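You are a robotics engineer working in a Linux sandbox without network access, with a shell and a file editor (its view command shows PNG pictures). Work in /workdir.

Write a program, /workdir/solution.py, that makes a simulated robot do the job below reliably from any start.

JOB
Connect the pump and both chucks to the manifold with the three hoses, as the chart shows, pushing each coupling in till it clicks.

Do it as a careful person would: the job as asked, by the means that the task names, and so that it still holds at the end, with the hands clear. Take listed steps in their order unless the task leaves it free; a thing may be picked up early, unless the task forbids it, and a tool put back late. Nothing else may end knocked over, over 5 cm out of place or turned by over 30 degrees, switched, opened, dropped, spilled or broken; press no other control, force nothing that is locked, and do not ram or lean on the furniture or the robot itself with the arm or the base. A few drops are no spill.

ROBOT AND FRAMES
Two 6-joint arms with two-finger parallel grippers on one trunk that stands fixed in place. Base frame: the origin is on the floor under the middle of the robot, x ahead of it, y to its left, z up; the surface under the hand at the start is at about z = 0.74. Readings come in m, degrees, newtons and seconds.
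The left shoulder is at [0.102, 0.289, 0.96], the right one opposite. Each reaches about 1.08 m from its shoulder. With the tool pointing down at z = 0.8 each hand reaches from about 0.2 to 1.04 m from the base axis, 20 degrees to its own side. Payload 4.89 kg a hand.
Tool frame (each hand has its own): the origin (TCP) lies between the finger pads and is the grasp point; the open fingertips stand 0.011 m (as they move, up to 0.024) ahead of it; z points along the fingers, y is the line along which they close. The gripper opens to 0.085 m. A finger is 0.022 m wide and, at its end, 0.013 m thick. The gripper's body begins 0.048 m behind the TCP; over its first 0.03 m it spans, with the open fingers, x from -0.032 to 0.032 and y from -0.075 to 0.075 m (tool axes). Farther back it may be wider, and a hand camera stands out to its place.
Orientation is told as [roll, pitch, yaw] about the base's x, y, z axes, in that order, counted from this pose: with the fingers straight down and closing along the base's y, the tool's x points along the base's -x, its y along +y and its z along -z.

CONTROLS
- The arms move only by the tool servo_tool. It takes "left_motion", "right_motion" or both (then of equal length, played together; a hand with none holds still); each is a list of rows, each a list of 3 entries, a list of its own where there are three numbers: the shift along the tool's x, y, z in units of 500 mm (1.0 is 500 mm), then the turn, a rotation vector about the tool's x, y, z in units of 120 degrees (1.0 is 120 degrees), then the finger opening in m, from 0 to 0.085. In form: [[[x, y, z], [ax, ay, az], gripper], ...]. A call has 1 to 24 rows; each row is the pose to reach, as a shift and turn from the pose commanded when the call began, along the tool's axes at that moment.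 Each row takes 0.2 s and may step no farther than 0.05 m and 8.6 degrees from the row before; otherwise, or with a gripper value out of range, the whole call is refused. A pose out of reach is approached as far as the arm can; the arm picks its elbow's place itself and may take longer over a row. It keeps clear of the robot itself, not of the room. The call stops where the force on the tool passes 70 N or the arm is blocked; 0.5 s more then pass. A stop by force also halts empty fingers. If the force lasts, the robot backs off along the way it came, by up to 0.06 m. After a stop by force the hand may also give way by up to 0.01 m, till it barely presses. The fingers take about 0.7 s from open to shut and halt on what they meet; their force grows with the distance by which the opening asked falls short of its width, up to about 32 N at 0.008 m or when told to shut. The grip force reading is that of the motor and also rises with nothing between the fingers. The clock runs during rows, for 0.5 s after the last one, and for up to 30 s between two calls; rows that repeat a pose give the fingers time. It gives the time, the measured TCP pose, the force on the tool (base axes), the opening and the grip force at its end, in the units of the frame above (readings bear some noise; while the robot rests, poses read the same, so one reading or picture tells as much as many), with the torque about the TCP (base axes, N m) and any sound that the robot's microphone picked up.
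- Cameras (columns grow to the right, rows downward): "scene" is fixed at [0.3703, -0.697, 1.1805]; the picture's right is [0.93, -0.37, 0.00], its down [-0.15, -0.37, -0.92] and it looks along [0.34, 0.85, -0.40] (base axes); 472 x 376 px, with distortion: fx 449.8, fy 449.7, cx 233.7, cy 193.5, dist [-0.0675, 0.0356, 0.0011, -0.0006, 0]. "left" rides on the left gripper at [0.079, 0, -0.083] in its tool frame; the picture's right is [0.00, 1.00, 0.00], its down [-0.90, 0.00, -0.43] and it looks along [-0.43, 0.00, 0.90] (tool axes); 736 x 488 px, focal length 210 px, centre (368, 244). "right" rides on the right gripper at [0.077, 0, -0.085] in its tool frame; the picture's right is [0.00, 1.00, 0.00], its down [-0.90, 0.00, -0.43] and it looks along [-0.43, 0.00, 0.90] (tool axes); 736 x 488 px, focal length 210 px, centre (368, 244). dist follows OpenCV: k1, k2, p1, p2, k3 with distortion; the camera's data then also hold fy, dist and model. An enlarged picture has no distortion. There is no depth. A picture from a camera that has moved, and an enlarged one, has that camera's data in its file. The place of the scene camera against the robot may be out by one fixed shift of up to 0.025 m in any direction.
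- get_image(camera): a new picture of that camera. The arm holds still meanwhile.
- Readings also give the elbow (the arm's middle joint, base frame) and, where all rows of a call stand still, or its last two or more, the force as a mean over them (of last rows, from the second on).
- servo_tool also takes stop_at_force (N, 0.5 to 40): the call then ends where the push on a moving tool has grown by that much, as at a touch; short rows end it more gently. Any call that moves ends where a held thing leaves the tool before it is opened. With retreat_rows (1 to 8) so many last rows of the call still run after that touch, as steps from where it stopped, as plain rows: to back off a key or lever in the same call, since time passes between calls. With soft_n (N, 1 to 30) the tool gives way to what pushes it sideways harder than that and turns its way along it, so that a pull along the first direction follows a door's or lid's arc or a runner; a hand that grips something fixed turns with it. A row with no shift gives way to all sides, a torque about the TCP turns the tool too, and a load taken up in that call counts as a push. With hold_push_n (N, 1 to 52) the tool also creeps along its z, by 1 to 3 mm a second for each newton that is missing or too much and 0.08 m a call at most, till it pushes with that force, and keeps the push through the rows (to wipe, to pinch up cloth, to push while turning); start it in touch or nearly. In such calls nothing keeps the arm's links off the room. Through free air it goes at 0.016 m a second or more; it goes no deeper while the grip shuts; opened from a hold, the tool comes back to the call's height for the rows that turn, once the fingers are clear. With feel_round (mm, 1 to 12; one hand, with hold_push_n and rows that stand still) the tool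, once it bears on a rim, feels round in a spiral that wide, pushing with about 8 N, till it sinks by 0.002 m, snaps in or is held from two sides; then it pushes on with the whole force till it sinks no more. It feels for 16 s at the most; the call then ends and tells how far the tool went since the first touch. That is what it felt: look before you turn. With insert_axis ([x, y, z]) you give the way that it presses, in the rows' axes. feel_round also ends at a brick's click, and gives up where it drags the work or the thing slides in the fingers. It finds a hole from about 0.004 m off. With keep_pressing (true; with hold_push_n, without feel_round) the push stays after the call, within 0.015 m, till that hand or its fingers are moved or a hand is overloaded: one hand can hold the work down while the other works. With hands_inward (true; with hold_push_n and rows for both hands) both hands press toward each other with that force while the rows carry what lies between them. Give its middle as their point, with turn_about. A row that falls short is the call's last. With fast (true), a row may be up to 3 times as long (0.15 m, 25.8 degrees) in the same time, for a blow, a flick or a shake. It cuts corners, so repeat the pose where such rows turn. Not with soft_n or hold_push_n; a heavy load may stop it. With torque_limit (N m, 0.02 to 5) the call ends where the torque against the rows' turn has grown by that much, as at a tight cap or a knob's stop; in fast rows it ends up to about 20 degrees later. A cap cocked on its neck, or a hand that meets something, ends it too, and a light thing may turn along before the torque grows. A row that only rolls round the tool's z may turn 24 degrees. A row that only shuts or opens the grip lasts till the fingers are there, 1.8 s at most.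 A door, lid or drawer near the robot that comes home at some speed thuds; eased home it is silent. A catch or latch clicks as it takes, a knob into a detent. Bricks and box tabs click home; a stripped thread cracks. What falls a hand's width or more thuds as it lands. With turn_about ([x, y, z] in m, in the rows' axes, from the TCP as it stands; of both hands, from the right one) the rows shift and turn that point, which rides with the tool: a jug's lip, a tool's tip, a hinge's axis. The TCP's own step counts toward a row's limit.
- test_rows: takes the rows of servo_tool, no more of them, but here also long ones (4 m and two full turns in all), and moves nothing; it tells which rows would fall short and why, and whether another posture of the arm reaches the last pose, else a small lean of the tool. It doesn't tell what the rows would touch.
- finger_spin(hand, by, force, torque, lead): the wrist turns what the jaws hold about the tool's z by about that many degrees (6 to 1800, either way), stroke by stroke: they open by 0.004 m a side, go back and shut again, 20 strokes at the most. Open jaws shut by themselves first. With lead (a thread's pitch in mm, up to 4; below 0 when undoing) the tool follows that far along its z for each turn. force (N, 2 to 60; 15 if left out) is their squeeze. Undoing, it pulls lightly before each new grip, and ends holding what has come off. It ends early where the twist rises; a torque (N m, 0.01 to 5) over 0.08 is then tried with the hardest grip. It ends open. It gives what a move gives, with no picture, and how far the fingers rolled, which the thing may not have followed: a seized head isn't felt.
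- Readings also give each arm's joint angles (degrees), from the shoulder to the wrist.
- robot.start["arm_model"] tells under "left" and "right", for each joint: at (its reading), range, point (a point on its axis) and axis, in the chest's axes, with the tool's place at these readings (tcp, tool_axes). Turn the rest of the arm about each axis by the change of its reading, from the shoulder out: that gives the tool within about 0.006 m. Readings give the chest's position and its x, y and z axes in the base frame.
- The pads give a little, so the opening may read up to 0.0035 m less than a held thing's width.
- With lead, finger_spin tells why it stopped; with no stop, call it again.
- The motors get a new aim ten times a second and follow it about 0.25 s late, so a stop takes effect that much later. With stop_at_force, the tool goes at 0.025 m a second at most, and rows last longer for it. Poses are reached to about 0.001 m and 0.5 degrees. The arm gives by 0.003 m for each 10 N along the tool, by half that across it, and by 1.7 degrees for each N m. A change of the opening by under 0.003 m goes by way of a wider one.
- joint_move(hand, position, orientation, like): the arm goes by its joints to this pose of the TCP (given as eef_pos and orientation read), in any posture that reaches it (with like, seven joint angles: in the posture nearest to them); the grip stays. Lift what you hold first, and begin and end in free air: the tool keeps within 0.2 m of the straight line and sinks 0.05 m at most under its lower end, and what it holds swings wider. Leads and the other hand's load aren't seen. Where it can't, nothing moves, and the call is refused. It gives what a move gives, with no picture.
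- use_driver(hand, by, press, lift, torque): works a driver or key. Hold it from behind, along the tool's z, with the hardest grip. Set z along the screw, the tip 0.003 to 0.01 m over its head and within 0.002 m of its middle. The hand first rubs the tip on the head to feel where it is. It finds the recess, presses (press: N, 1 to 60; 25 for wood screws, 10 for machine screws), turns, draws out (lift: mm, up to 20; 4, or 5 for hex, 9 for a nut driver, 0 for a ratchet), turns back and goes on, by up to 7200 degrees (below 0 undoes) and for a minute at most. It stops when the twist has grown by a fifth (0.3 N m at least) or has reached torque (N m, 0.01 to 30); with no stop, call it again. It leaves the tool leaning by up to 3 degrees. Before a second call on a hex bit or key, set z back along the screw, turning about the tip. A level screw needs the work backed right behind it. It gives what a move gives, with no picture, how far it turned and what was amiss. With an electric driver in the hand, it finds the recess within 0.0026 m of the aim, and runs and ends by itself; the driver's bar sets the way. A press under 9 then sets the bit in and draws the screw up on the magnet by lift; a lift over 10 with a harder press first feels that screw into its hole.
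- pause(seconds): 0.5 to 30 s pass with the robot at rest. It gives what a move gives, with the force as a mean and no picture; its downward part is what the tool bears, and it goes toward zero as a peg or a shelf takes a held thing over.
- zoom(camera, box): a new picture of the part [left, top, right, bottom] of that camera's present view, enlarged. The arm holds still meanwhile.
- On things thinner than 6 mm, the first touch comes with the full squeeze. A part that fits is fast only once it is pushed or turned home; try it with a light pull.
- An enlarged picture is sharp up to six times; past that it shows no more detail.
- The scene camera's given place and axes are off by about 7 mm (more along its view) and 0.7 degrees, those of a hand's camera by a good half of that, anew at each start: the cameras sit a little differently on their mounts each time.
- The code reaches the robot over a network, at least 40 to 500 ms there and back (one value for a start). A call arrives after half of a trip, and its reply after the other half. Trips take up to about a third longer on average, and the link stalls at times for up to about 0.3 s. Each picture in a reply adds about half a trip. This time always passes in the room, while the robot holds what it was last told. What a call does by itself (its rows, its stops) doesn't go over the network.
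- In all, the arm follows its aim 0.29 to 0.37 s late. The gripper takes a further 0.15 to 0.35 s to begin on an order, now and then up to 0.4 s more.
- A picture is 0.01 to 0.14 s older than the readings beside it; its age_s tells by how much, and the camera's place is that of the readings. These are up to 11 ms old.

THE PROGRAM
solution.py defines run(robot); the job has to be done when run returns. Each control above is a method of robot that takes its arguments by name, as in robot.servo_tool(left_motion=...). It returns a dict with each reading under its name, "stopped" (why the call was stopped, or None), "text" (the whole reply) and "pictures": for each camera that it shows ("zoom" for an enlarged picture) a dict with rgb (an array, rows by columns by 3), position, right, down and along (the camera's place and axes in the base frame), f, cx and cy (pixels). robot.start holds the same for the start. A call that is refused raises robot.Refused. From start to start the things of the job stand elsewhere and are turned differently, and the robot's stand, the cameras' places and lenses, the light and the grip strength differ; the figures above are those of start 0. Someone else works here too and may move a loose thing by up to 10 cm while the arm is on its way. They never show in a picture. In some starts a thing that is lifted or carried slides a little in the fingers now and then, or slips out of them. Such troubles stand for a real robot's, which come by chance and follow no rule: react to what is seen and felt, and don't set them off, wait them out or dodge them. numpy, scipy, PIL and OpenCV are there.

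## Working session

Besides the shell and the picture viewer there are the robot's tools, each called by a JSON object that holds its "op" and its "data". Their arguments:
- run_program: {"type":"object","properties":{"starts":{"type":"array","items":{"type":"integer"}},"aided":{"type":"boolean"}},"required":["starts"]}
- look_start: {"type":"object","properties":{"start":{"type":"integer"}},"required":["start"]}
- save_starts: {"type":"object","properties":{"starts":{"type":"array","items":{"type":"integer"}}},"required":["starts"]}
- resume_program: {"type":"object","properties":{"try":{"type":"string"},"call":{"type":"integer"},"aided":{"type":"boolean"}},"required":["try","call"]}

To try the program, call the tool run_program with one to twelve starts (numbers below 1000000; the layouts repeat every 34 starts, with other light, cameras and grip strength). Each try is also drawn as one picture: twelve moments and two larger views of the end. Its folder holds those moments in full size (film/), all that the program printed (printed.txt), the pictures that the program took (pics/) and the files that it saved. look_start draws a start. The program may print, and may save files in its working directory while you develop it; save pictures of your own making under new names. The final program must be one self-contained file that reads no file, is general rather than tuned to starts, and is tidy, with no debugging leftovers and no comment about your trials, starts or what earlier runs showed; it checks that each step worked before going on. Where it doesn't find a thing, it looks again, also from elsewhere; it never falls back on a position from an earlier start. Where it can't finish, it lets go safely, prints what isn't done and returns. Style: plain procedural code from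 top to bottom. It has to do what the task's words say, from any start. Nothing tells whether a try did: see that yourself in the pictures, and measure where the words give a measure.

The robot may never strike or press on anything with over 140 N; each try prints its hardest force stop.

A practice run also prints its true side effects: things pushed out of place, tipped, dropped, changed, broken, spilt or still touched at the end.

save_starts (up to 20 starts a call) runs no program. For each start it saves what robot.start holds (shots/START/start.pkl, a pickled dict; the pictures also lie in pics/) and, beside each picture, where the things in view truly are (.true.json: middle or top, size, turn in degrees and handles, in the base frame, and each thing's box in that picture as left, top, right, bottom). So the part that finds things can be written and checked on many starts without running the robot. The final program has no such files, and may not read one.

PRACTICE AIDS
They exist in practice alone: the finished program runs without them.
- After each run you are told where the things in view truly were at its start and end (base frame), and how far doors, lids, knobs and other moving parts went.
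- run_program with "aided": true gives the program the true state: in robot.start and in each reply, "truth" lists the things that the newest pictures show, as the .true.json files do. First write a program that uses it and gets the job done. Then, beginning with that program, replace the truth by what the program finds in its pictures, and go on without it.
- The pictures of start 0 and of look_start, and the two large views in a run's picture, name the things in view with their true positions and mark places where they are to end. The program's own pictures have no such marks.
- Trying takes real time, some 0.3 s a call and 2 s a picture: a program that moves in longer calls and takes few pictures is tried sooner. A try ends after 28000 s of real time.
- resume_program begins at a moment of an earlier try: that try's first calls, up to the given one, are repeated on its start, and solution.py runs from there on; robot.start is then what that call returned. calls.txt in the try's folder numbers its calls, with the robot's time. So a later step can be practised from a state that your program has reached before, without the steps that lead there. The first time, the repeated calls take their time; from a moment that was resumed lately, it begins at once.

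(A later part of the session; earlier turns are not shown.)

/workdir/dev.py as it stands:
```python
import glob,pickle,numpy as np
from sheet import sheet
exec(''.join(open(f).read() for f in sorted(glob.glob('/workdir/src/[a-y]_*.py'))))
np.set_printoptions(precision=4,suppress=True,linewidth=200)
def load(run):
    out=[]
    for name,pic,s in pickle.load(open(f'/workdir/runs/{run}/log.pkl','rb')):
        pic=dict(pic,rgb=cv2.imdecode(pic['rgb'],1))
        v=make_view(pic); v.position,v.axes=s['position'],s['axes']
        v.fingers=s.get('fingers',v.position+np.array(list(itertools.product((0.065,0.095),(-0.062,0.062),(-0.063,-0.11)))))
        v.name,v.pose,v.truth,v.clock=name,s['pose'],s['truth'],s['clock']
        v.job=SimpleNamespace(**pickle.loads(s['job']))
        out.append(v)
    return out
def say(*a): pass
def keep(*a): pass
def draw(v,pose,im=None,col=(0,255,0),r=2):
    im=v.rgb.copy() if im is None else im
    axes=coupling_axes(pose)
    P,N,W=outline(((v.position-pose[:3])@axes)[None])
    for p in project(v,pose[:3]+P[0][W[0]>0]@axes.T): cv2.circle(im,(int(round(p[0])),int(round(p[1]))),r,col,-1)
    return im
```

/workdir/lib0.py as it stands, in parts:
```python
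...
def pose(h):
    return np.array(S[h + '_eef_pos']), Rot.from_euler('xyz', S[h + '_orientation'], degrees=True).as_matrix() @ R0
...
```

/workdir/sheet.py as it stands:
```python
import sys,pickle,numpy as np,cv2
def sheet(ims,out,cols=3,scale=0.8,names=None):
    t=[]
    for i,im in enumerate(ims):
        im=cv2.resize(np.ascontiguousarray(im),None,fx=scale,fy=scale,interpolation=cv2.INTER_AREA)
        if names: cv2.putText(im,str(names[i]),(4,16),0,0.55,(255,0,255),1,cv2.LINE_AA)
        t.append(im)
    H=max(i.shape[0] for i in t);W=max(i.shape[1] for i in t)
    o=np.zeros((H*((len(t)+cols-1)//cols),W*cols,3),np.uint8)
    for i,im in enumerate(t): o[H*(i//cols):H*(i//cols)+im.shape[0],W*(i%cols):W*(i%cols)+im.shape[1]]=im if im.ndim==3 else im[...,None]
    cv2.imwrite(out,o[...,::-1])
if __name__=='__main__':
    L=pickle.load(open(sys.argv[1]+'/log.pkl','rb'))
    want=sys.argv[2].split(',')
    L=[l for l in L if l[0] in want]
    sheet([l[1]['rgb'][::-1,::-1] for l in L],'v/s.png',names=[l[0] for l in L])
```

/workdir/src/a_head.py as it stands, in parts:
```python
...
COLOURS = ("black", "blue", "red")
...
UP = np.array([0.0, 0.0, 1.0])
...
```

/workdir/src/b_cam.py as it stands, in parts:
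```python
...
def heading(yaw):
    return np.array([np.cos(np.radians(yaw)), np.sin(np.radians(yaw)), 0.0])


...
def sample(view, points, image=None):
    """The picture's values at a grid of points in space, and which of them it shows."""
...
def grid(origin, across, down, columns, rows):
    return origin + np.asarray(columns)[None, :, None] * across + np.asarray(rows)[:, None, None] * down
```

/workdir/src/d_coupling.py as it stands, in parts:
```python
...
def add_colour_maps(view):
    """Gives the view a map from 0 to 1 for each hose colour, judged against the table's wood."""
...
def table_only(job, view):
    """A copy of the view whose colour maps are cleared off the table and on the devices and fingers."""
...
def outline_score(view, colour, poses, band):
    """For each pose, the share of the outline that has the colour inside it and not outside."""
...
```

```bash
cd /workdir && cat src/p_work.py; cat devrun.py; cat exp5.py; cat odd.py show.py
```

```text
# ---------------------------------------------------------------- handling a coupling

def holding_pose(grip, pose, lift=0.0):
    """The tool's pose that puts a coupling, held with this grip, at a pose or that far above it."""
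    axes = tool_axes(pose[3], grip.tilt + pose[4])
    return pose[:3] + lift * UP - axes @ grip.offset, axes


def held_pose(arm, grip):
    """Where the coupling in a hand is now."""
    return np.concatenate([arm.position + arm.axes @ grip.offset,
                           [yaw_of(arm.axes[:, 1]) - 90, tilt_of(arm.axes) - grip.tilt, 0.0]])


def grip_of(arm, pose):
    """The grip with which a hand holds a coupling that is at this pose."""
    return SimpleNamespace(offset=arm.axes.T @ (pose[:3] - arm.position) * [1, 0, 1], tilt=tilt_of(arm.axes) - pose[4])


def holds_coupling(arm):
    return 0.0125 < arm.width < 0.0195


def reach_over(job, arm, pose):
    """Takes one hand to a pose with its fingers half open, and the other out of its way."""
    arm.opening = GRIP_OPENING
    move_both(job, {hand: pose if other is arm else parked(job, other) for hand, other in job.arms.items()})


def look_at_port(job, arm, port):
    """Looks closely for a coupling in a port, with a hand that is over it already."""
    rise(job, arm, 0.12)
    move(job, arm, holding_pose(USUAL_GRIP, at_port(job, port, 0.01), 0.075), rest=1)
    view = look_at(job, arm, at_port(job, port)[:3], 0.1)
    port.plug = plug_in_port(job, view, port, 0.42)
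    keep('port', view, port.plug)  #D


def look_at_end(job, arm, end):
    """Measures a lying coupling anew with a hand that is over it; False if it isn't there any more."""
    colour = end.port.colour
    for _ in range(3):
        if not settle(job, arm, holding_pose(USUAL_GRIP, end.pose, 0.075), within=0.005, rest=1):
            return False
        table = table_only(job, look_at(job, arm, end.pose[:3], 0.13))
        view = without(table, plug_boxes(job))
        pose, _ = fit_coupling([view], colour, end.pose, (0.004, 0.004, 0, 8, 0, 0), (0.003, 0.002, 0.0015))
        pose, score = fit_coupling([view], colour, right_way_round(view, colour, pose), (0.002, 0.002, 0, 4, 0, 0),
                                   (0.001, 0.001, 0.0007), 200)
        say('  hover', pose[[0, 1, 3]], '%.2f' % score, (pose - end.pose)[[0, 1, 3]], {k: round(v, 1) for k, v in in_the_way(job, table, pose).items() if v}, truth_of(colour, pose)); keep('hover', view, pose)  #D
        if score < 0.4:
            return False
        shift, end.pose, end.hindered = pose - end.pose, pose, in_the_way(job, table, pose)
        if abs(shift[3]) > 90:
            end.pose[3] = wrap(end.pose[3])
            return True
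        if np.linalg.norm(shift[:3]) < 0.008 and abs(shift[3]) < 10:
            return True
    return False


def come_down(job, arm, pose):
    """Lowers the open fingers to a pose, feeling their way at last; returns how far short they ended."""
    position, axes = pose
    if settle(job, arm, (position + 0.04 * UP, axes), within=0.0015):
        settle(job, arm, pose, within=0.0015, step=0.005, stop_at_force=5)
    say('  down', '%.4f' % (arm.position[2] - position[2]), arm.force)  #D
    return arm.position[2] - position[2]


def pick_up(job, arm, pose):
    """Grips a coupling from above; returns the grip, or None with the fingers open again."""
    if come_down(job, arm, holding_pose(USUAL_GRIP, pose)) < 0.006:
        set_fingers(job, arm, 0.0)
        say('  closed', arm.width, arm.force)  #D
        if holds_coupling(arm):
            return grip_of(arm, pose)
        set_fingers(job, arm, GRIP_OPENING)
    return None


def carry(job, arm, grip, goal):
    """Carries the held coupling over a pose, clear of the devices and plugs; False if it fell out."""
    start = held_pose(arm, grip)
    back = start.copy()
    back[:3] -= max(0.0, (start[:3] - job.row) @ job.inward + 0.06) * job.inward
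    poses = [holding_pose(grip, start, 0.015)]
    poses += [holding_pose(grip, pose, job.row[2] + 0.028 - pose[2]) for pose in (back, goal)]
    reply = move(job, arm, *poses, step=0.025)
    say('  carried', arm.width, arm.force, reply['stopped'], reply.get('heard'))  #D
    return holds_coupling(arm) and not reply["stopped"]


def lay_down(job, arm, grip, colour):
    """Sets the held coupling on a free part of the table nearby."""
    spot = free_spot(job, colour, held_pose(arm, grip))
    say('  LAY', spot)  #D
    if carry(job, arm, grip, spot):
        position, axes = holding_pose(grip, spot, 0.001)
        position[2] = max(position[2], job.table + 0.028)
        move(job, arm, (position, axes), step=0.005, stop_at_force=4)


def see_grip(job, arm, colour, grip):
    """The grip as the hand's camera shows it, or None where that makes no sense."""
    expected = held_pose(arm, grip)
    view = look_at(job, arm, expected[:3], 0.065)
    view.maps["black"] = view.dark
    fits = [fit_coupling([view], colour, expected + np.append(slide * arm.axes[:, 2], [0, pitch, 0]),
                         (0.001, 0.0005, 0.003, 0, 8, 0), (0.003, 0.002, 0.0015, 0.001, 0.001, 0.0006, 0.0006, 0.0004), 200)
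            for slide, pitch in ((0.0, 0.0), (0.005, 12.0))]
    pose, score = fits[1] if fits[1][1] > fits[0][1] + 0.08 else fits[0]
    tips = [place[:3] + NIPPLE_TIP * coupling_axes(place)[:, 0] for place in (pose, expected)]
    say('  held', [((p - expected)[[0, 2, 4]].round(4), round(s, 2)) for p, s in fits], 'tip %.4f' % (tips[0] - tips[1])[2], truth_of(colour, expected)); keep('held', view, pose)  #D
    if score < 0.25:
        return None
    return grip if abs(tips[0][2] - tips[1][2]) < 0.002 and abs(pose[4] - expected[4]) < 4 else grip_of(arm, pose)


def push(job, arm, position, axes):
    """Pushes the held coupling towards a place beyond its seat, until it bears hard."""
    return move(job, arm, (position, axes), step=0.002, rest=1, stop_at_force=20)


def push_home(job, arm, grip, port):
    """Pushes the held coupling in until it clicks and tries it with a light pull; True if it has latched."""
    position, axes = holding_pose(grip, at_port(job, port, -0.009))
    reply = push(job, arm, position, axes)
    say('  push', '%.4f' % gap_to_seat(job, port, held_pose(arm, grip)), arm.force, bool(reply['stopped']), reply.get('heard'), arm.width)  #D
    if "snap" not in str(reply.get("heard")) and holds_coupling(arm):
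        move(job, arm, (arm.position - 0.002 * job.inward, axes))
        reply = move(job, arm, arm.aim, rest=3, hold_push_n=26, feel_round=4, insert_axis=(axes.T @ job.inward).tolist())
        say('  feel', '%.4f' % gap_to_seat(job, port, held_pose(arm, grip)), arm.force, reply['stopped'], reply.get('heard'), arm.width)  #D
    home = "snap" in str(reply.get("heard")) or gap_to_seat(job, port, held_pose(arm, grip)) < 0.003
    if not (home and holds_coupling(arm)):
        return False
    seated = arm.position
    for distance in (0.0035, 0.005, 0.0065):
        move(job, arm, (seated - distance * job.inward, axes), step=0.002, rest=2)
        say('  pull', '%.4f' % ((seated - arm.position) @ job.inward), arm.force)  #D
        if arm.force @ job.inward > 4.5:
            reply = push(job, arm, seated + 0.009 * job.inward, axes)
            say('  seat', '%.4f' % ((seated - arm.position) @ job.inward), arm.force, bool(reply['stopped']), reply.get('heard'))  #D
            if not reply["stopped"]:
                move(job, arm, (arm.position, axes))
            return holds_coupling(arm)
    return False


def line_up(job, arm, grip, port):
    """Checks the grip before a port and brings the nipple close to it; returns the grip and whether it will do."""
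    seen = None
    if settle(job, arm, holding_pose(grip, at_port(job, port, 0.05)), within=0.005, step=0.015, rest=1):
        seen = see_grip(job, arm, port.colour, grip) if holds_coupling(arm) else None
    if seen is None or seen.offset[2] > GRIP_DEPTH + 0.006 or abs(seen.tilt - GRIP_TILT) > 8:
        return seen or grip, False
    move(job, arm, holding_pose(seen, at_port(job, port, 0.022)), step=0.015)
    return seen, settle(job, arm, holding_pose(seen, at_port(job, port, 0.017))) and holds_coupling(arm)


def plug_in(job, arm, grip, port):
    """Brings the held coupling into its port, or else lays it down to be gripped anew."""
    for _ in range(3):
        gap = gap_to_seat(job, port, held_pose(arm, grip))
        if gap > 0.016:
            grip, ready = line_up(job, arm, grip, port)
            if not ready:
                break
        else:
            move(job, arm, holding_pose(grip, at_port(job, port, gap)))
        port.latched = push_home(job, arm, grip, port)
        if port.latched or not holds_coupling(arm):
            return
        move(job, arm, holding_pose(grip, at_port(job, port, 0.025)), step=0.003, stop_at_force=10)
        if gap_to_seat(job, port, held_pose(arm, grip)) < 0.02:
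            return
    if holds_coupling(arm):
        lay_down(job, arm, grip, port.colour)


def draw_out(job, colour, pose, course):
    """Takes a hose near its coupling and draws that to a free place; False if there is no room for it."""
    across = np.r_[-0.029:-0.0075:0.002, 0.008:0.03:0.002]
    turn = np.clip(np.clip(pose[3], -45, 45) - pose[3], -70, 70)
    for index, place in enumerate(course[2:24], 2):
        beside = grid(place[:3], heading(place[3] + 90), heading(place[3]), across, np.arange(-0.013, 0.014, 0.002))
        yaw = min(wrap(place[3]) + np.array([-180, 0, 180]), key=lambda way: abs(way + turn / 2))
        position = np.append(place[:2], job.table + 0.0255)
        if (scanned(job, "table", beside).min() > 0.5 and fingers_fit(job, position, tool_axes(yaw, 0))
                and sum((scanned(job, other, beside) > 0.7).sum() for other in COLOURS) < 4):
            break
    else:
        return False
    spot = free_spot(job, colour, pose, course, sideways=max(1.0, index / 5))
    if np.linalg.norm((spot - pose)[:2]) < 0.03:
        spot[:3] -= 0.03 * heading(pose[3])
    goal = spot[:3] + Rotation.from_euler("z", turn, degrees=True).apply(position - pose[:3])
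    goal[2] = position[2] + 0.008
    arm = best_arm(job, place, np.append(goal, place[3:]))
    say('DRAW', colour, arm.hand, pose, index, place, 'to', spot, turn, clock())  #D
    reach_over(job, arm, (position + 0.1 * UP, tool_axes(yaw, 0)))
    if come_down(job, arm, (position, tool_axes(yaw, 0))) < 0.004:
        set_fingers(job, arm, 0.0)
        say('  hose', arm.width)  #D
        if 0.001 < arm.width < 0.009:
            move(job, arm, (position + 0.008 * UP, tool_axes(yaw, 0)), (goal, tool_axes(yaw + turn, 0)),
                 (goal - 0.005 * UP, tool_axes(yaw + turn, 0)), step=0.01, stop_at_force=10)
        set_fingers(job, arm, GRIP_OPENING)
    return True


def easy_to_grip(job, end):
    return abs(end.pose[3]) < 120 and fingers_fit(job, *holding_pose(USUAL_GRIP, end.pose))


def take_from_table(job, arm, end):
    """Grips a lying coupling; one that is hard to get at is drawn free for the next go instead."""
    port = end.port
    port.misses += 1
    easy = easy_to_grip(job, end) and port.misses % 3 != 0
    if easy:
        reach_over(job, arm, holding_pose(USUAL_GRIP, end.pose, 0.11))
        if not look_at_end(job, arm, end):
            return None
        easy = easy_to_grip(job, end)
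    if not easy or max(end.hindered.values()) > 0.5:
        rise(job, arm, 0.12)
        if draw_out(job, port.colour, end.pose, follow_hose(job, port.colour, end.pose)) or not easy:
            return None
    return pick_up(job, arm, end.pose)


def take_at_port(job, arm, port):
    """Grips a coupling that hangs in its port without having latched."""
    reach_over(job, arm, holding_pose(USUAL_GRIP, port.plug, 0.11))
    look_at_port(job, arm, port)
    return None if port.plug is None else pick_up(job, arm, port.plug)


def connect(job, end):
    """One go at bringing a coupling into its port; the hand is empty afterwards."""
    port, lying = end.port, end.port.plug is None
    arm = best_arm(job, end.pose, at_port(job, port))
    say('CONNECT', port.name, arm.hand, end.pose, lying, clock())  #D
    grip = take_from_table(job, arm, end) if lying else take_at_port(job, arm, port)
    port.tries, port.plug = port.tries + 1, None
    if grip is None:
        return
    port.misses = 0
    stage = at_port(job, port, 0.05)
    if lying and spare_reach(arm, at_port(job, port)) < 0:
        stage[:2] = job.row[0] - 0.13, -0.03 * arm.side
        if carry(job, arm, grip, stage):
            lay_down(job, arm, grip, port.colour)
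    elif not lying or carry(job, arm, grip, stage):
        plug_in(job, arm, grip, port)
    set_fingers(job, arm, GRIP_OPENING)
    if port.latched:
        port.plug = at_port(job, port)
    elif np.linalg.norm((held_pose(arm, grip) - at_port(job, port))[:3]) < 0.035:
        look_at_port(job, arm, port)

import pickle, traceback, time
LOG=[]; STATE={'truth':None,'clock':0}
OUT=open('out.txt','w')
np.set_printoptions(precision=4,suppress=True,linewidth=250)
def say(*a):
    OUT.write(' '.join(str(x) for x in a).replace('array','')+'\n'); OUT.flush()
def clock(): return 't=%s call=%s'%(STATE['clock'],STATE.get('n'))
def keep(name,view,pose=None):
    LOG.append((name,dict(view.picture,rgb=cv2.imencode('.jpg',view.rgb,[cv2.IMWRITE_JPEG_QUALITY,97,cv2.IMWRITE_JPEG_SAMPLING_FACTOR,cv2.IMWRITE_JPEG_SAMPLING_FACTOR_444])[1]),dict(fingers=view.fingers,position=view.position,axes=view.axes,pose=pose,truth=STATE['truth'],clock=STATE['clock'],job=jobstate())))
def jobstate():
    j=STATE.get('job')
    return pickle.dumps({k:v for k,v in vars(j).items() if k not in ('robot','arms','views','tables')}) if j else None
def truth_of(colour,pose):
    T=[t for t in STATE['truth'] or [] if t['name']==colour+' coupling']
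    if not T: return ''
    t=min(T,key=lambda t:np.linalg.norm(np.array(t['centre'])-pose[:3]))
    y,p=t['yaw']+90,t['tilt']-90
    d=np.r_[np.array(t['centre'])-0.0065*coupling_axes(np.array([0,0,0,y,p,0.]))[:,0],y,p,0]-pose
    d[:3]*=1000; d[3]=wrap(d[3])
    return 'TRUE'+str(d.round(1))
class Spy:
    def __init__(s,robot): s._r=robot; s.start=robot.start; s.Refused=robot.Refused
    def __getattr__(s,name):
        def call(**k):
            r=getattr(s._r,name)(**k)
            STATE['n']=STATE.get('n',0)+1
            if 'clock' in r: STATE['clock']=r['clock']
            if name=='zoom' and 'truth' in r: STATE['truth']=r['truth']
            if r.get('stopped') and 'stop_at_force' not in k and 'hold_push_n' not in k: say('  !!STOP',clock(),r['stopped'])
            if r.get('heard') and 'stop_at_force' not in k and 'hold_push_n' not in k: say('  !!HEARD',clock(),r['heard'])
            return r
        return call
_run,_begin=run,begin
def begin(robot):
    STATE['job']=_begin(robot); return STATE['job']
def run(robot):
    try: _run(Spy(robot))
    except Exception: say(traceback.format_exc()); print('CRASH')
    say('END',clock())
    pickle.dump(LOG,open('log.pkl','wb'))
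def place(job, colour, which, pose_fn, drop=False):
    """dev: put a coupling somewhere awkward"""
    scan(job, np.zeros(3))
    end=[e for e in loose_ends(job) if e.port.name==which][0]
    goal=pose_fn(end)
    arm=best_arm(job,end.pose,goal)
    grip=take_from_table(job,arm,end)
    say('PLACE',which,goal,grip is not None)
    if grip is None: return
    if carry(job,arm,grip,goal):
        move(job,arm,holding_pose(grip,goal,0.002),step=0.005,stop_at_force=4)
    set_fingers(job,arm,GRIP_OPENING)
def do(job,which):
    port=[p for p in job.ports if p.name==which][0]
    for k in range(3):
        if port.latched: break
        scan(job,np.zeros(3))
        connect(job,[e for e in loose_ends(job) if e.port.name==which][0])
def half(job,which,gap,off=0.0):
    scan(job, np.zeros(3))
    end=[e for e in loose_ends(job) if e.port.name==which][0]; port=end.port
    arm=best_arm(job,end.pose,at_port(job,port)); grip=take_from_table(job,arm,end)
    if grip and carry(job,arm,grip,at_port(job,port,0.05)):
        grip,ok=line_up(job,arm,grip,port)
        move(job,arm,holding_pose(grip,at_port(job,port,gap)),step=0.002)
    set_fingers(job,arm,GRIP_OPENING); look_at_port(job,arm,port)
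_ca=connect_all
def connect_all(job):
    P={p.name:p for p in job.ports}; lv=job.table+LYING_HEIGHT
    key=(round(job.row[0],2),round(job.row[1],2),round(job.robot.start['left_eef_pos'][0],2))
    scan(job,np.zeros(3)); e={x.port.name:x for x in loose_ends(job)}
    y=e['pump'].pose[1]
    mode=min(MODES,key=lambda m:abs(m[0]-y))[1]; say('MODE',mode)
    def at(port,gap,dy,yaw): return lambda end: np.r_[P[port].middle[0]-gap,P[port].middle[1]+dy,lv,yaw,0,0]
    if mode=='half':
        half(job,'pump',0.004); half(job,'manifold A',0.007); half(job,'chuck B',0.003)
    if mode=='cover':
        place(job,'blue','manifold A',at('manifold PUMP',0.11,0.0,10)); do(job,'manifold PUMP'); do(job,'pump')
        place(job,'red','manifold B',at('chuck A',0.06,0.0,40)); do(job,'chuck A')
    if mode=='edge':
        do(job,'manifold B'); place(job,'red','chuck B',at('manifold B',0.385,-0.14,-135))
        do(job,'manifold PUMP'); place(job,'black','pump',at('manifold PUMP',0.27,0.25,140))
    if mode=='relay':
        place(job,'red','manifold B',at('chuck B',0.05,-0.17,10)); 
        place(job,'black','pump',at('pump',0.035,0.02,80))
    if mode=='own':
        place(job,'black','pump',at('manifold PUMP',0.09,0.005,-20)); do(job,'manifold PUMP')
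        place(job,'blue','chuck A',at('manifold A',0.05,0.0,0)); do(job,'manifold A')
    for p in job.ports: p.tries=p.misses=0
    say('CONNECT === GO')
    _ca(job)
MODES=[(0.363,'half'),(0.478,'cover'),(0.248,'edge'),(0.555,'relay'),(0.27,'own')]
import sys,glob,re
for d in sorted(glob.glob(f'runs/{sys.argv[1]}_*'),key=lambda d:int(d.split('start')[1])):
    try: T=open(d+'/out.txt').read().split('\n')
    except FileNotFoundError: continue
    blocks=[[]]
    for l in T:
        if l.startswith('CONNECT'): blocks.append([])
        blocks[-1].append(l)
    print('==',d,len(blocks)-1,'goes', sum(l.startswith('ports') for l in T),'surveys',T[-2])
    for b in blocks:
        keys=[l.split()[0] for l in b if l.strip() and l.split()[0] not in ('seen','order','plug','ports','END')]
        if keys not in ([],['CONNECT','hover','down','closed','carried','held','push','pull','seat'],['CONNECT','hover','down','closed','carried','held','push','pull','pull','seat']) or any('push' in l and 'snap' not in l for l in b):
            for l in b:
                if l.strip() and l.split()[0] not in ('seen','order','plug','ports','END') or ' False ' in l and 'plug' in l: print(re.sub(r' +',' ',l)[:int(sys.argv[2]) if len(sys.argv)>2 else 170])
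from dev import *
import sys
L=load(sys.argv[1]); names=sys.argv[2].split(',')
t0,t1=(float(sys.argv[3]),float(sys.argv[4])) if len(sys.argv)>3 else (0,1e9)
L=[v for v in L if v.name in names and t0<=v.clock<=t1]
sheet([(draw(v,v.pose) if v.pose is not None else v.rgb)[::-1,::-1] for v in L],'v/s.png',cols=int(sys.argv[6]) if len(sys.argv)>6 else 2,scale=float(sys.argv[5]) if len(sys.argv)>5 else 0.8,names=[f'{v.name} {v.clock}' for v in L])
```

```bash
cd /workdir && grep -v '^  seen\|^  plug' runs/013_start7/out.txt | cut -c1-200 | sed -n 1,400p | awk '/=== GO/{f=1} f' | head -120; cat dev.py
```

```text
CONNECT === GO
  order ['manifold B', 'chuck B', 'manifold A'] 0.12 [('manifold A', {'black': 0.1})]
CONNECT manifold B left [  0.845   -0.0927   0.7485 -34.6386   0.       0.    ] True t=198.9 call=131
  hover [  0.8455  -0.0929 -35.4399] 0.93 [ 0.0004 -0.0003 -0.8013] {} TRUE[ 0.2 -0.3 -0.5  0.4  0.   0. ]
  down 0.0013 [-0.2 -0.2  0.5]
  closed 0.0173 [-0.21  0.06  1.24]
  carried 0.0171 [-0.5 -0.4  0.3] None None
  held [(([ 0.0009, -0.0005,  0.3608]), 0.78), (([ 0.0018, -0.0013,  1.3116]), 0.8)] tip -0.0003 TRUE[ 1.1 -0.2  0.3 -0.3  0.3  0. ]
  push 0.0004 [-0.2  0.9 -0.8] True snap 0.0171
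  pull 0.0004 [ 8.48 -0.75 -1.49]
  seat 0.0001 [-0.6  0.2 -0.2] True None
  order ['chuck B', 'manifold A'] 0.26 [('manifold A', {'black': 0.3})]
CONNECT chuck B right [  0.69    -0.1964   0.7485 -69.2645   0.       0.    ] True t=234.9 call=155
  hover [  0.6906  -0.196  -69.2719] 0.90 [ 0.0007  0.0004 -0.0074] {} TRUE[ 0.1 -0.9 -0.5  0.3  0.   0. ]
  down -0.0005 [-1.1 -0.2  0.2]
  closed 0.017 [0.19 0.08 0.06]
  carried 0.0171 [ 0.3  0.6 -0.5] None None
  held [(([ 0.    , -0.0004,  0.2504]), 0.81), (([ 0.0014, -0.0016,  1.7686]), 0.83)] tip -0.0003 TRUE[ 0.4  0.2  0.1 -0.2 -0.4  0. ]
  push 0.0004 [-3.2 -1.8  0. ] True snap 0.0171
  pull 0.0003 [ 8.51 -0.61 -2.35]
  seat -0.0000 [-1.6 -0.2  1. ] True None
  order ['manifold A'] 0.04 [('manifold A', {'black': 0.1})]
CONNECT manifold A left [ 0.7816  0.2055  0.7485 24.7669  0.      0.    ] True t=266.9 call=176
  hover [ 0.7822  0.2052 25.6448] 0.73 [ 0.0006 -0.0003  0.8779] {} TRUE[-0.1  0.  -0.5 -0.6  0.   0. ]
  down 0.0011 [-0.6  0.2  0.8]
  closed 0.0173 [ 0.42 -0.21  0.28]
  carried 0.0173 [-2.   3.3 -1.1] None None
  held [(([0.0005, 0.0002, 0.6064]), 0.68), (([ 0.0023, -0.0014,  2.0753]), 0.78)] tip -0.0004 TRUE[ 1.3 -0.2  0.4  0.8  0.1  0. ]
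  push 0.0059 [-3.3  0.4 -0.3] True None 0.0173
  feel 0.0059 [-8.02 -0.27 -1.39] stopped in row 4 (left hand): it sank and bears again, or is held from two sides; the commanded pose is now the measured one None 0.0169
  held [(([ 0.0011, -0.0001,  0.4953]), 0.76), (([ 0.0017, -0.0006,  0.7524]), 0.8)] tip 0.0001 TRUE[ 1.1  0.4 -0.2 -0.2 -0.1  0. ]
  push 0.0061 [-3.7  1.  -0.5] True None 0.0169
  feel 0.0062 [-7.86  0.66 -0.22] None None 0.0169
  held [(([ 0.0011, -0.0003,  1.0183]), 0.74), (([ 0.0018, -0.001 ,  1.058 ]), 0.81)] tip 0.0002 TRUE[ 0.9  0.5  0.7 -0.5  0.   0. ]
  push 0.0062 [-2.3  0.8  0.2] True None 0.0169
  feel 0.0065 [-7.73 -0.05 -0.34] None None 0.0169
  order ['manifold A'] -0.03 [('manifold A', {'black': 1.0})]
CONNECT manifold A left [ 0.869   0.1501  0.7722 -3.6978 -0.0582  0.    ] False t=364.7 call=221
  down 0.0005 [ 0.5 -0.1  0.2]
  closed 0.017 [-0.14  0.29  0.29]
  push 0.0043 [-3.8 -0.4  3.3] True None 0.017
  feel 0.0045 [-10.08  -0.2    2.14] stopped in row 4 (left hand): it sank and bears again, or is held from two sides; the commanded pose is now the measured one None 0.0168
  held [(([-0.0005, -0.0016, -2.6416]), 0.78), (([ 0.0013, -0.0031, -1.1546]), 0.83)] tip -0.0029 TRUE[-0.7 -0.4 -1.2  0.  -2.6  0. ]
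  push 0.0050 [-3.6 -1.2  1.3] True None 0.0168
  feel 0.0055 [-7.85  0.81  0.43] None None 0.0168
  held [(([ 0.    , -0.0002, -0.2192]), 0.72), (([ 0.0017, -0.0015,  1.3345]), 0.79)] tip -0.0003 TRUE[ 0.4  0.2  0.4 -0.3 -0.   0. ]
  push 0.0049 [-3.6 -0.8 -1.1] True None 0.0168
  feel 0.0051 [-7.84  0.03 -0.08] None None 0.0168
  LAY [0.7794 0.1406 0.7485 0.3907 0.     0.    ]
  carried 0.0168 [ 1.3  0.6 -1. ] None None
  order ['manifold A'] 0.97 [('manifold A', {'black': 1.0})]
CONNECT manifold A left [ 0.7883  0.1491  0.7485 13.6298  0.      0.    ] True t=468.0 call=259
  hover [ 0.7886  0.1484 13.3409] 0.78 [ 0.0003 -0.0006 -0.2889] {'black': 1.0} TRUE[ 0.1  0.1 -0.5 -0.3  0.   0. ]
DRAW blue left [ 0.7886  0.1484  0.7485 13.3409  0.      0.    ] 3 [ 0.7371  0.1362  0.744  11.2459  0.      0.    ] to [ 0.7316  0.1094  0.7485 13.3409  0.      0.    ] 0.0 t=474.5 call=263
  down 0.0007 [ 0.2  0.9 -0.1]
  hose 0.0053
  order ['manifold A'] 0.17 []
CONNECT manifold A left [ 0.7483  0.1437  0.7485 33.7797  0.      0.    ] True t=491.3 call=273
  hover [ 0.7487  0.1433 34.0148] 0.93 [ 0.0004 -0.0004  0.2351] {} TRUE[-0.1  0.1 -0.5 -0.   0.   0. ]
  down -0.0003 [ 0.4  0.  -0.7]
  closed 0.0173 [ 0.   -0.06  0.  ]
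  carried 0.0173 [0.2 0.  0.8] None None
  held [(([-0.0002, -0.0003,  0.816 ]), 0.74), (([ 0.0017, -0.0017,  2.1063]), 0.77)] tip 0.0001 TRUE[-0.7 -0.2 -0.6  0.7 -0.3  0. ]
  push 0.0045 [-2.8 -2.4  0.6] True None 0.0173
  feel 0.0047 [-7.9  -0.21  0.38] None None 0.0169
  held [(([ 0.0005, -0.0009,  0.3306]), 0.77), (([ 0.0009, -0.0011,  0.9457]), 0.76)] tip -0.0008 TRUE[-0.3 -0.1  0.3  0.1 -0.5  0. ]
  push 0.0043 [-2.7  0.8 -0.4] True None 0.0169
  feel 0.0030 [-9.91 -0.03 -0.06] stopped in row 4 (left hand): it sank and bears again, or is held from two sides; the commanded pose is now the measured one None 0.0169
  pull 0.0034 [ 2.3  -5.   -1.56]
  pull 0.0050 [ 2.49 -6.42 -0.27]
  pull 0.0067 [ 1.26 -6.25 -1.12]
  held [(([-0.0002, -0.0005,  0.7149]), 0.78), (([ 0.0014, -0.0019,  1.7964]), 0.82)] tip -0.0002 TRUE[-0.4  0.4  0.2  0.2  0.3  0. ]
  push 0.0043 [-4.   0.7 -0.8] True None 0.0169
  feel 0.0049 [-7.99 -0.24  0.56] None None 0.0169
  LAY [0.7989 0.2224 0.7485 0.6375 0.     0.    ]
  carried 0.0169 [-0.1  0.  -0.1] None None
  !!HEARD t=605.8 call=315 thud
  order ['manifold A'] 0.37 []
CONNECT manifold A left [ 0.8602  0.1885  0.7485 16.0185  0.      0.    ] True t=605.8 call=317
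  hover [ 0.8598  0.1874 14.3929] 0.65 [-0.0004 -0.0012 -1.6256] {'black': 1.0} TRUE[ 0.9 -0.  -0.5  0.6  0.   0. ]
DRAW blue left [ 0.8598  0.1874  0.7485 14.3929  0.      0.    ] 2 [ 0.8193  0.176   0.744  12.5907  0.      0.    ] to [ 0.8208  0.2204  0.7485 14.3929  0.      0.    ] 0.0 t=613.0 call=321
  down 0.0036 [0.3 0.7 1.8]
  hose 0.0053
  order ['manifold A'] 0.57 []
CONNECT manifold A left [ 0.8192  0.2273  0.7485 29.8616  0.      0.    ] True t=630.0 call=332
  hover [ 0.8193  0.2279 31.3704] 0.94 [0.0001 0.0006 1.5088] {} TRUE[ 0.1 -0.2 -0.5 -0.4  0.   0. ]
  down -0.0008 [-0.5 -0.3 -0.3]
  closed 0.017 [-0.06  0.12  0.08]
  carried 0.017 [0.9 0.1 0. ] None None
  held [(([-0.0002, -0.0007, -0.2846]), 0.81), (([ 0.0014, -0.0022,  1.128 ]), 0.83)] tip -0.0009 TRUE[-0.3 -0.3 -0.5 -0.2 -0.   0. ]
  push -0.0007 [-0.3 -0.5 -0.4] True snap 0.017
  pull 0.0004 [ 8.2  -0.06 -0.86]
  seat 0.0001 [-1.6  0.3  3.5] True None
END t=665.2 call=353
import glob,pickle,numpy as np
from sheet import sheet
exec(''.join(open(f).read() for f in sorted(glob.glob('/workdir/src/[a-y]_*.py'))))
np.set_printoptions(precision=4,suppress=True,linewidth=200)
def load(run):
    out=[]
    for name,pic,s in pickle.load(open(f'/workdir/runs/{run}/log.pkl','rb')):
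        pic=dict(pic,rgb=cv2.imdecode(pic['rgb'],1))
        v=make_view(pic); v.position,v.axes=s['position'],s['axes']
        v.fingers=s.get('fingers',v.position+np.array(list(itertools.product((0.065,0.095),(-0.062,0.062),(-0.063,-0.11)))))
        v.name,v.pose,v.truth,v.clock=name,s['pose'],s['truth'],s['clock']
        v.job=SimpleNamespace(**pickle.loads(s['job']))
        out.append(v)
    return out
def say(*a): pass
def keep(*a): pass
def draw(v,pose,im=None,col=(0,255,0),r=2):
    im=v.rgb.copy() if im is None else im
    axes=coupling_axes(pose)
    P,N,W=outline(((v.position-pose[:3])@axes)[None])
    for p in project(v,pose[:3]+P[0][W[0]>0]@axes.T): cv2.circle(im,(int(round(p[0])),int(round(p[1]))),r,col,-1)
    return im
```

```bash
cd /workdir && python3 show.py 013_start7 held,scan,port 230 420 0.55 3 && ls runs/013_start7 runs/013_start7/film
```

```text
runs/013_start7:
calls.txt
film
film.png
log.pkl
out.txt
pics
printed.txt
solution.py

runs/013_start7/film:
00_0s.png
01_24s.png
02_65s.png
03_89s.png
04_114s.png
05_145s.png
06_204s.png
07_253s.png
08_326s.png
09_426s.png
10_596s.png
11_665s.png
```

View /workdir/v/s.png

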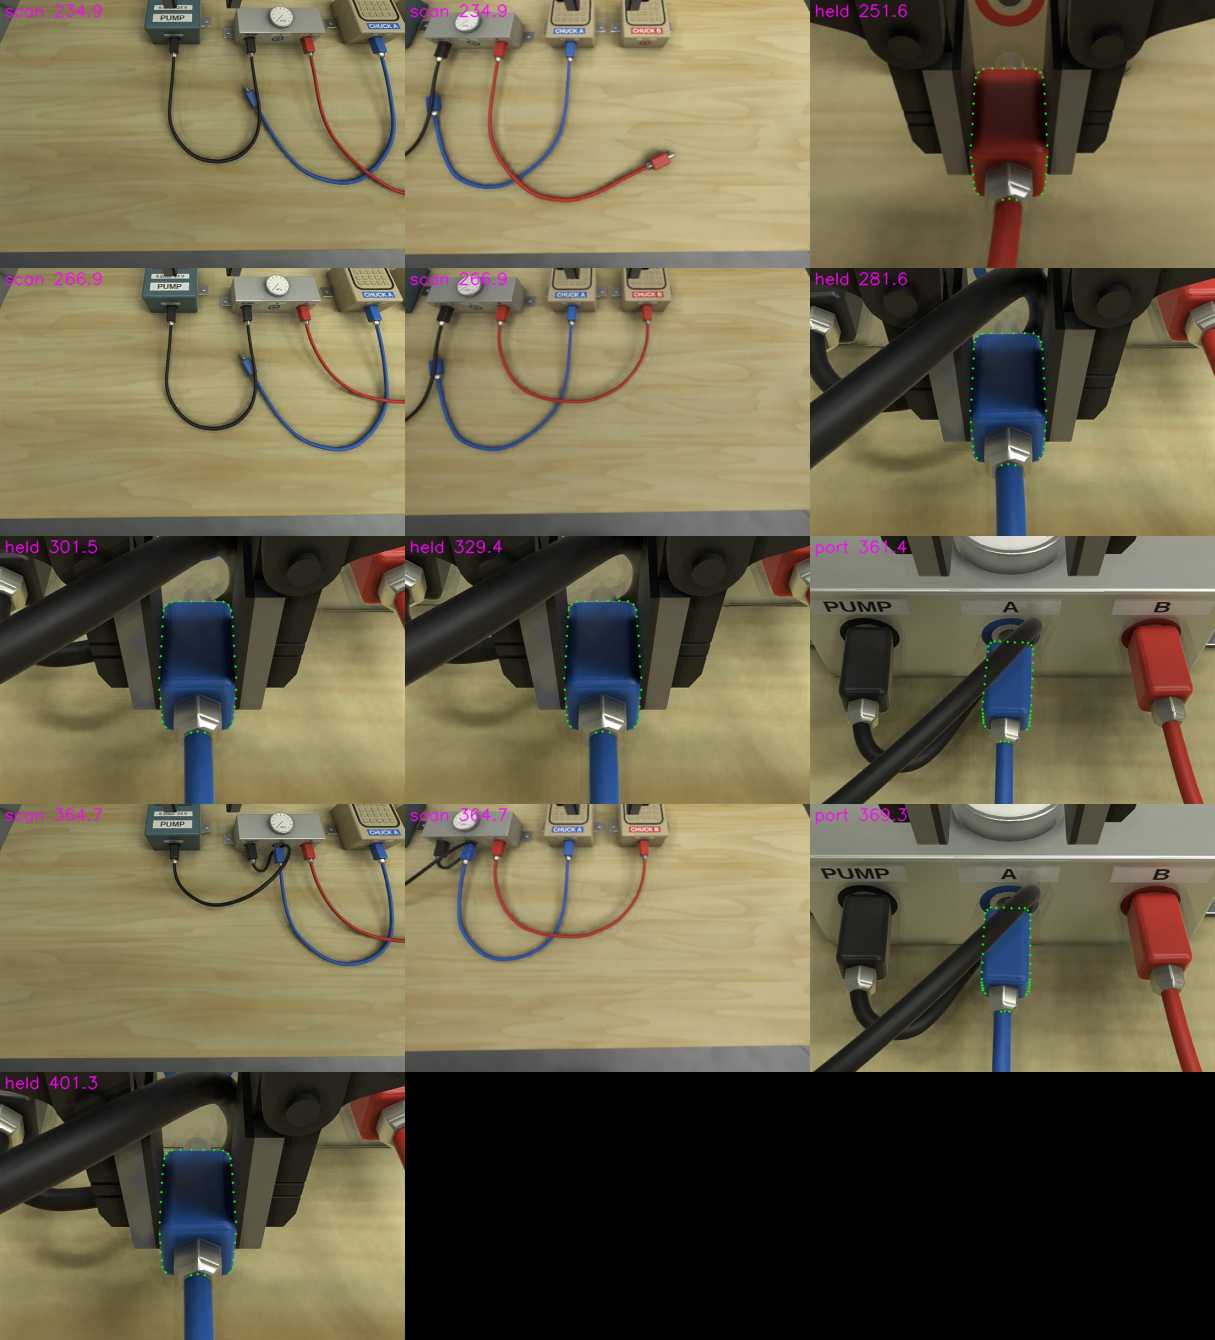

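```bash
cd /workdir && python3 - <<'E'
from dev import *
L=load('013_start7')
L=[v for v in L if (v.name=='hover' and v.clock>260) or (v.name=='held' and v.clock in [c for c in [x.clock for x in L] if 495<c<520]) or (v.name=='scan' and v.clock>460 and v.position[1]>0.05)]
sheet([(draw(v,v.pose) if v.pose is not None else v.rgb)[::-1,::-1] for v in L],'v/s.png',cols=3,scale=0.55,names=[f'{v.name} {v.clock}' for v in L])
E
```

```text
(no output)
```

View /workdir/v/s.png

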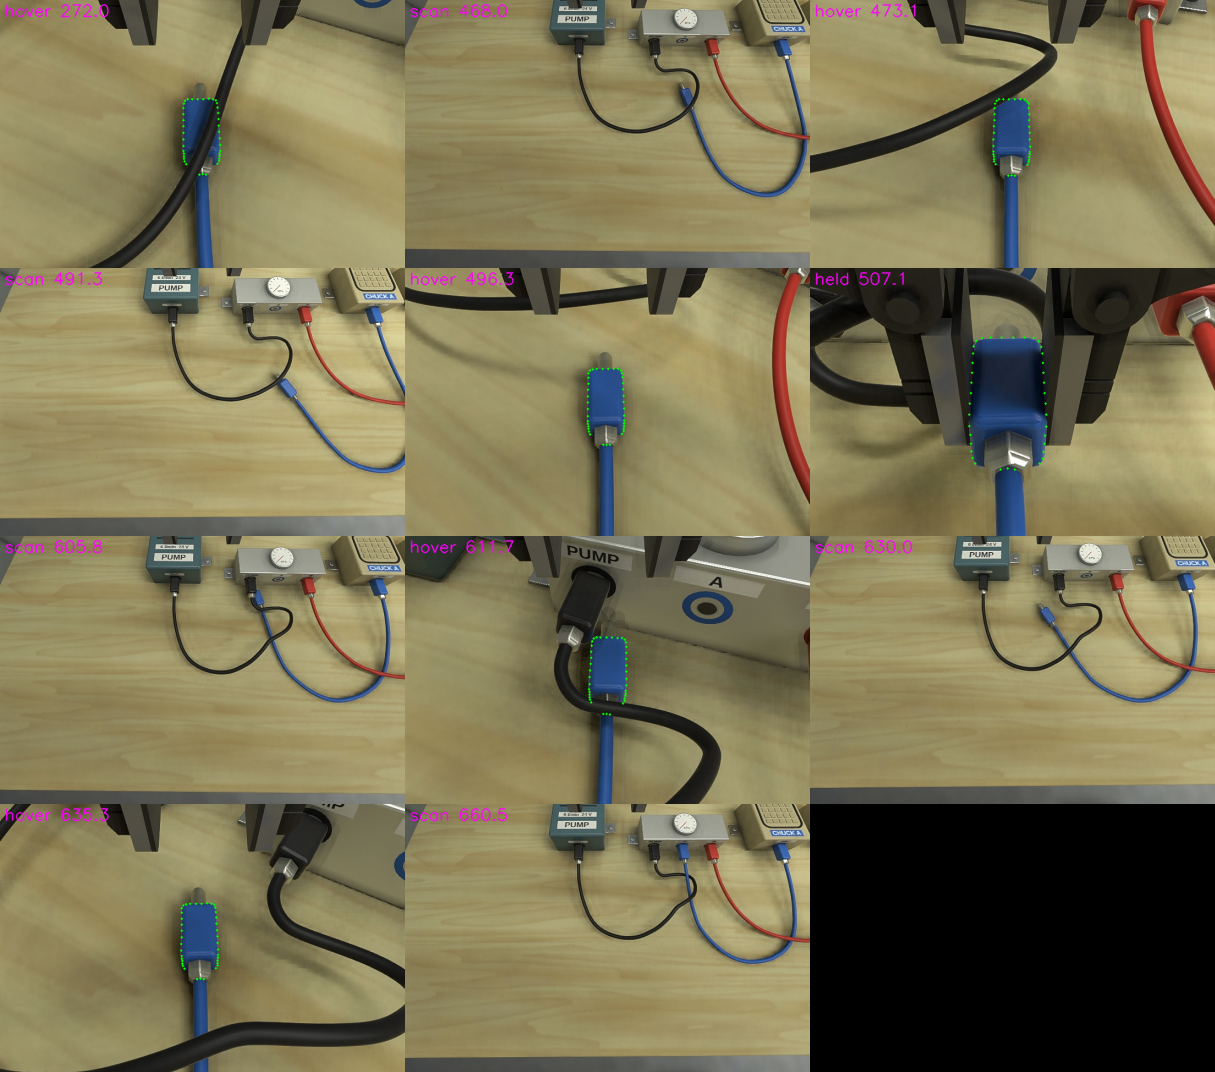

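```bash
cd /workdir && cat > t12.py <<'E'
from dev import *
import glob
rows=[]
for d in sorted(glob.glob('runs/009_*')+glob.glob('runs/010_*')+glob.glob('runs/013_*')):
    try: L=load(d.split('/')[1])
    except Exception as e: continue
    for v in L:
        if v.name!='hover': continue
        add_colour_maps(v); t=table_only(v.job,v); pose=v.pose
        own=max(COLOURS,key=lambda c: outline_score(t,c,pose[None],0.001)[0])
        res=[]
        for lo,hi,z in ((-0.013,0.013,0.009),(0.016,0.028,0.004)):
            over=grid(pose[:3]+z*UP,heading(pose[3]+90),heading(pose[3]),np.arange(-0.008,0.0081,0.001),np.arange(lo,hi,0.001))
            maps={**t.maps,'black':t.dark*t.maps['table']}
            res.append({c:int((sample(t,over,maps[c])[0]>0.6).sum()) for c in COLOURS if c!=own})
        rows.append((max(res[0].values()),max(res[1].values()),d,v.clock,own,res))
print(len(rows))
for r in sorted(rows,key=lambda r:-r[0])[:10]: print(r)
print()
for r in sorted(rows,key=lambda r:-r[1])[:14]: print(r)
E
python3 t12.py
```

```text
151
(126, 5, 'runs/013_start7', 272.0, 'blue', [{'black': 126, 'red': 0}, {'black': 5, 'red': 0}])
(16, 74, 'runs/013_start9', 136.6, 'blue', [{'black': 16, 'red': 0}, {'black': 74, 'red': 0}])
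(11, 132, 'runs/013_start7', 473.1, 'blue', [{'black': 11, 'red': 0}, {'black': 132, 'red': 0}])
(0, 0, 'runs/009_start0', 53.1, 'blue', [{'black': 0, 'red': 0}, {'black': 0, 'red': 0}])
(0, 0, 'runs/009_start0', 87.5, 'blue', [{'black': 0, 'red': 0}, {'black': 0, 'red': 0}])
(0, 0, 'runs/009_start0', 121.1, 'black', [{'blue': 0, 'red': 0}, {'blue': 0, 'red': 0}])
(0, 0, 'runs/009_start0', 155.7, 'black', [{'blue': 0, 'red': 0}, {'blue': 0, 'red': 0}])
(0, 0, 'runs/009_start0', 192.2, 'red', [{'black': 0, 'blue': 0}, {'black': 0, 'blue': 0}])
(0, 0, 'runs/009_start0', 226.8, 'red', [{'black': 0, 'blue': 0}, {'black': 0, 'blue': 0}])
(0, 0, 'runs/009_start1', 47.6, 'black', [{'blue': 0, 'red': 0}, {'blue': 0, 'red': 0}])

(11, 132, 'runs/013_start7', 473.1, 'blue', [{'black': 11, 'red': 0}, {'black': 132, 'red': 0}])
(16, 74, 'runs/013_start9', 136.6, 'blue', [{'black': 16, 'red': 0}, {'black': 74, 'red': 0}])
(0, 19, 'runs/013_start7', 611.7, 'blue', [{'black': 0, 'red': 0}, {'black': 19, 'red': 0}])
(126, 5, 'runs/013_start7', 272.0, 'blue', [{'black': 126, 'red': 0}, {'black': 5, 'red': 0}])
(0, 0, 'runs/009_start0', 53.1, 'blue', [{'black': 0, 'red': 0}, {'black': 0, 'red': 0}])
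(0, 0, 'runs/009_start0', 87.5, 'blue', [{'black': 0, 'red': 0}, {'black': 0, 'red': 0}])
(0, 0, 'runs/009_start0', 121.1, 'black', [{'blue': 0, 'red': 0}, {'blue': 0, 'red': 0}])
(0, 0, 'runs/009_start0', 155.7, 'black', [{'blue': 0, 'red': 0}, {'blue': 0, 'red': 0}])
(0, 0, 'runs/009_start0', 192.2, 'red', [{'black': 0, 'blue': 0}, {'black': 0, 'blue': 0}])
(0, 0, 'runs/009_start0', 226.8, 'red', [{'black': 0, 'blue': 0}, {'black': 0, 'blue': 0}])
(0, 0, 'runs/009_start1', 47.6, 'black', [{'blue': 0, 'red': 0}, {'blue': 0, 'red': 0}])
(0, 0, 'runs/009_start1', 79.7, 'black', [{'blue': 0, 'red': 0}, {'blue': 0, 'red': 0}])
(0, 0, 'runs/009_start1', 108.5, 'blue', [{'black': 0, 'red': 0}, {'black': 0, 'red': 0}])
(0, 0, 'runs/009_start1', 136.8, 'red', [{'black': 0, 'blue': 0}, {'black': 0, 'blue': 0}])
```

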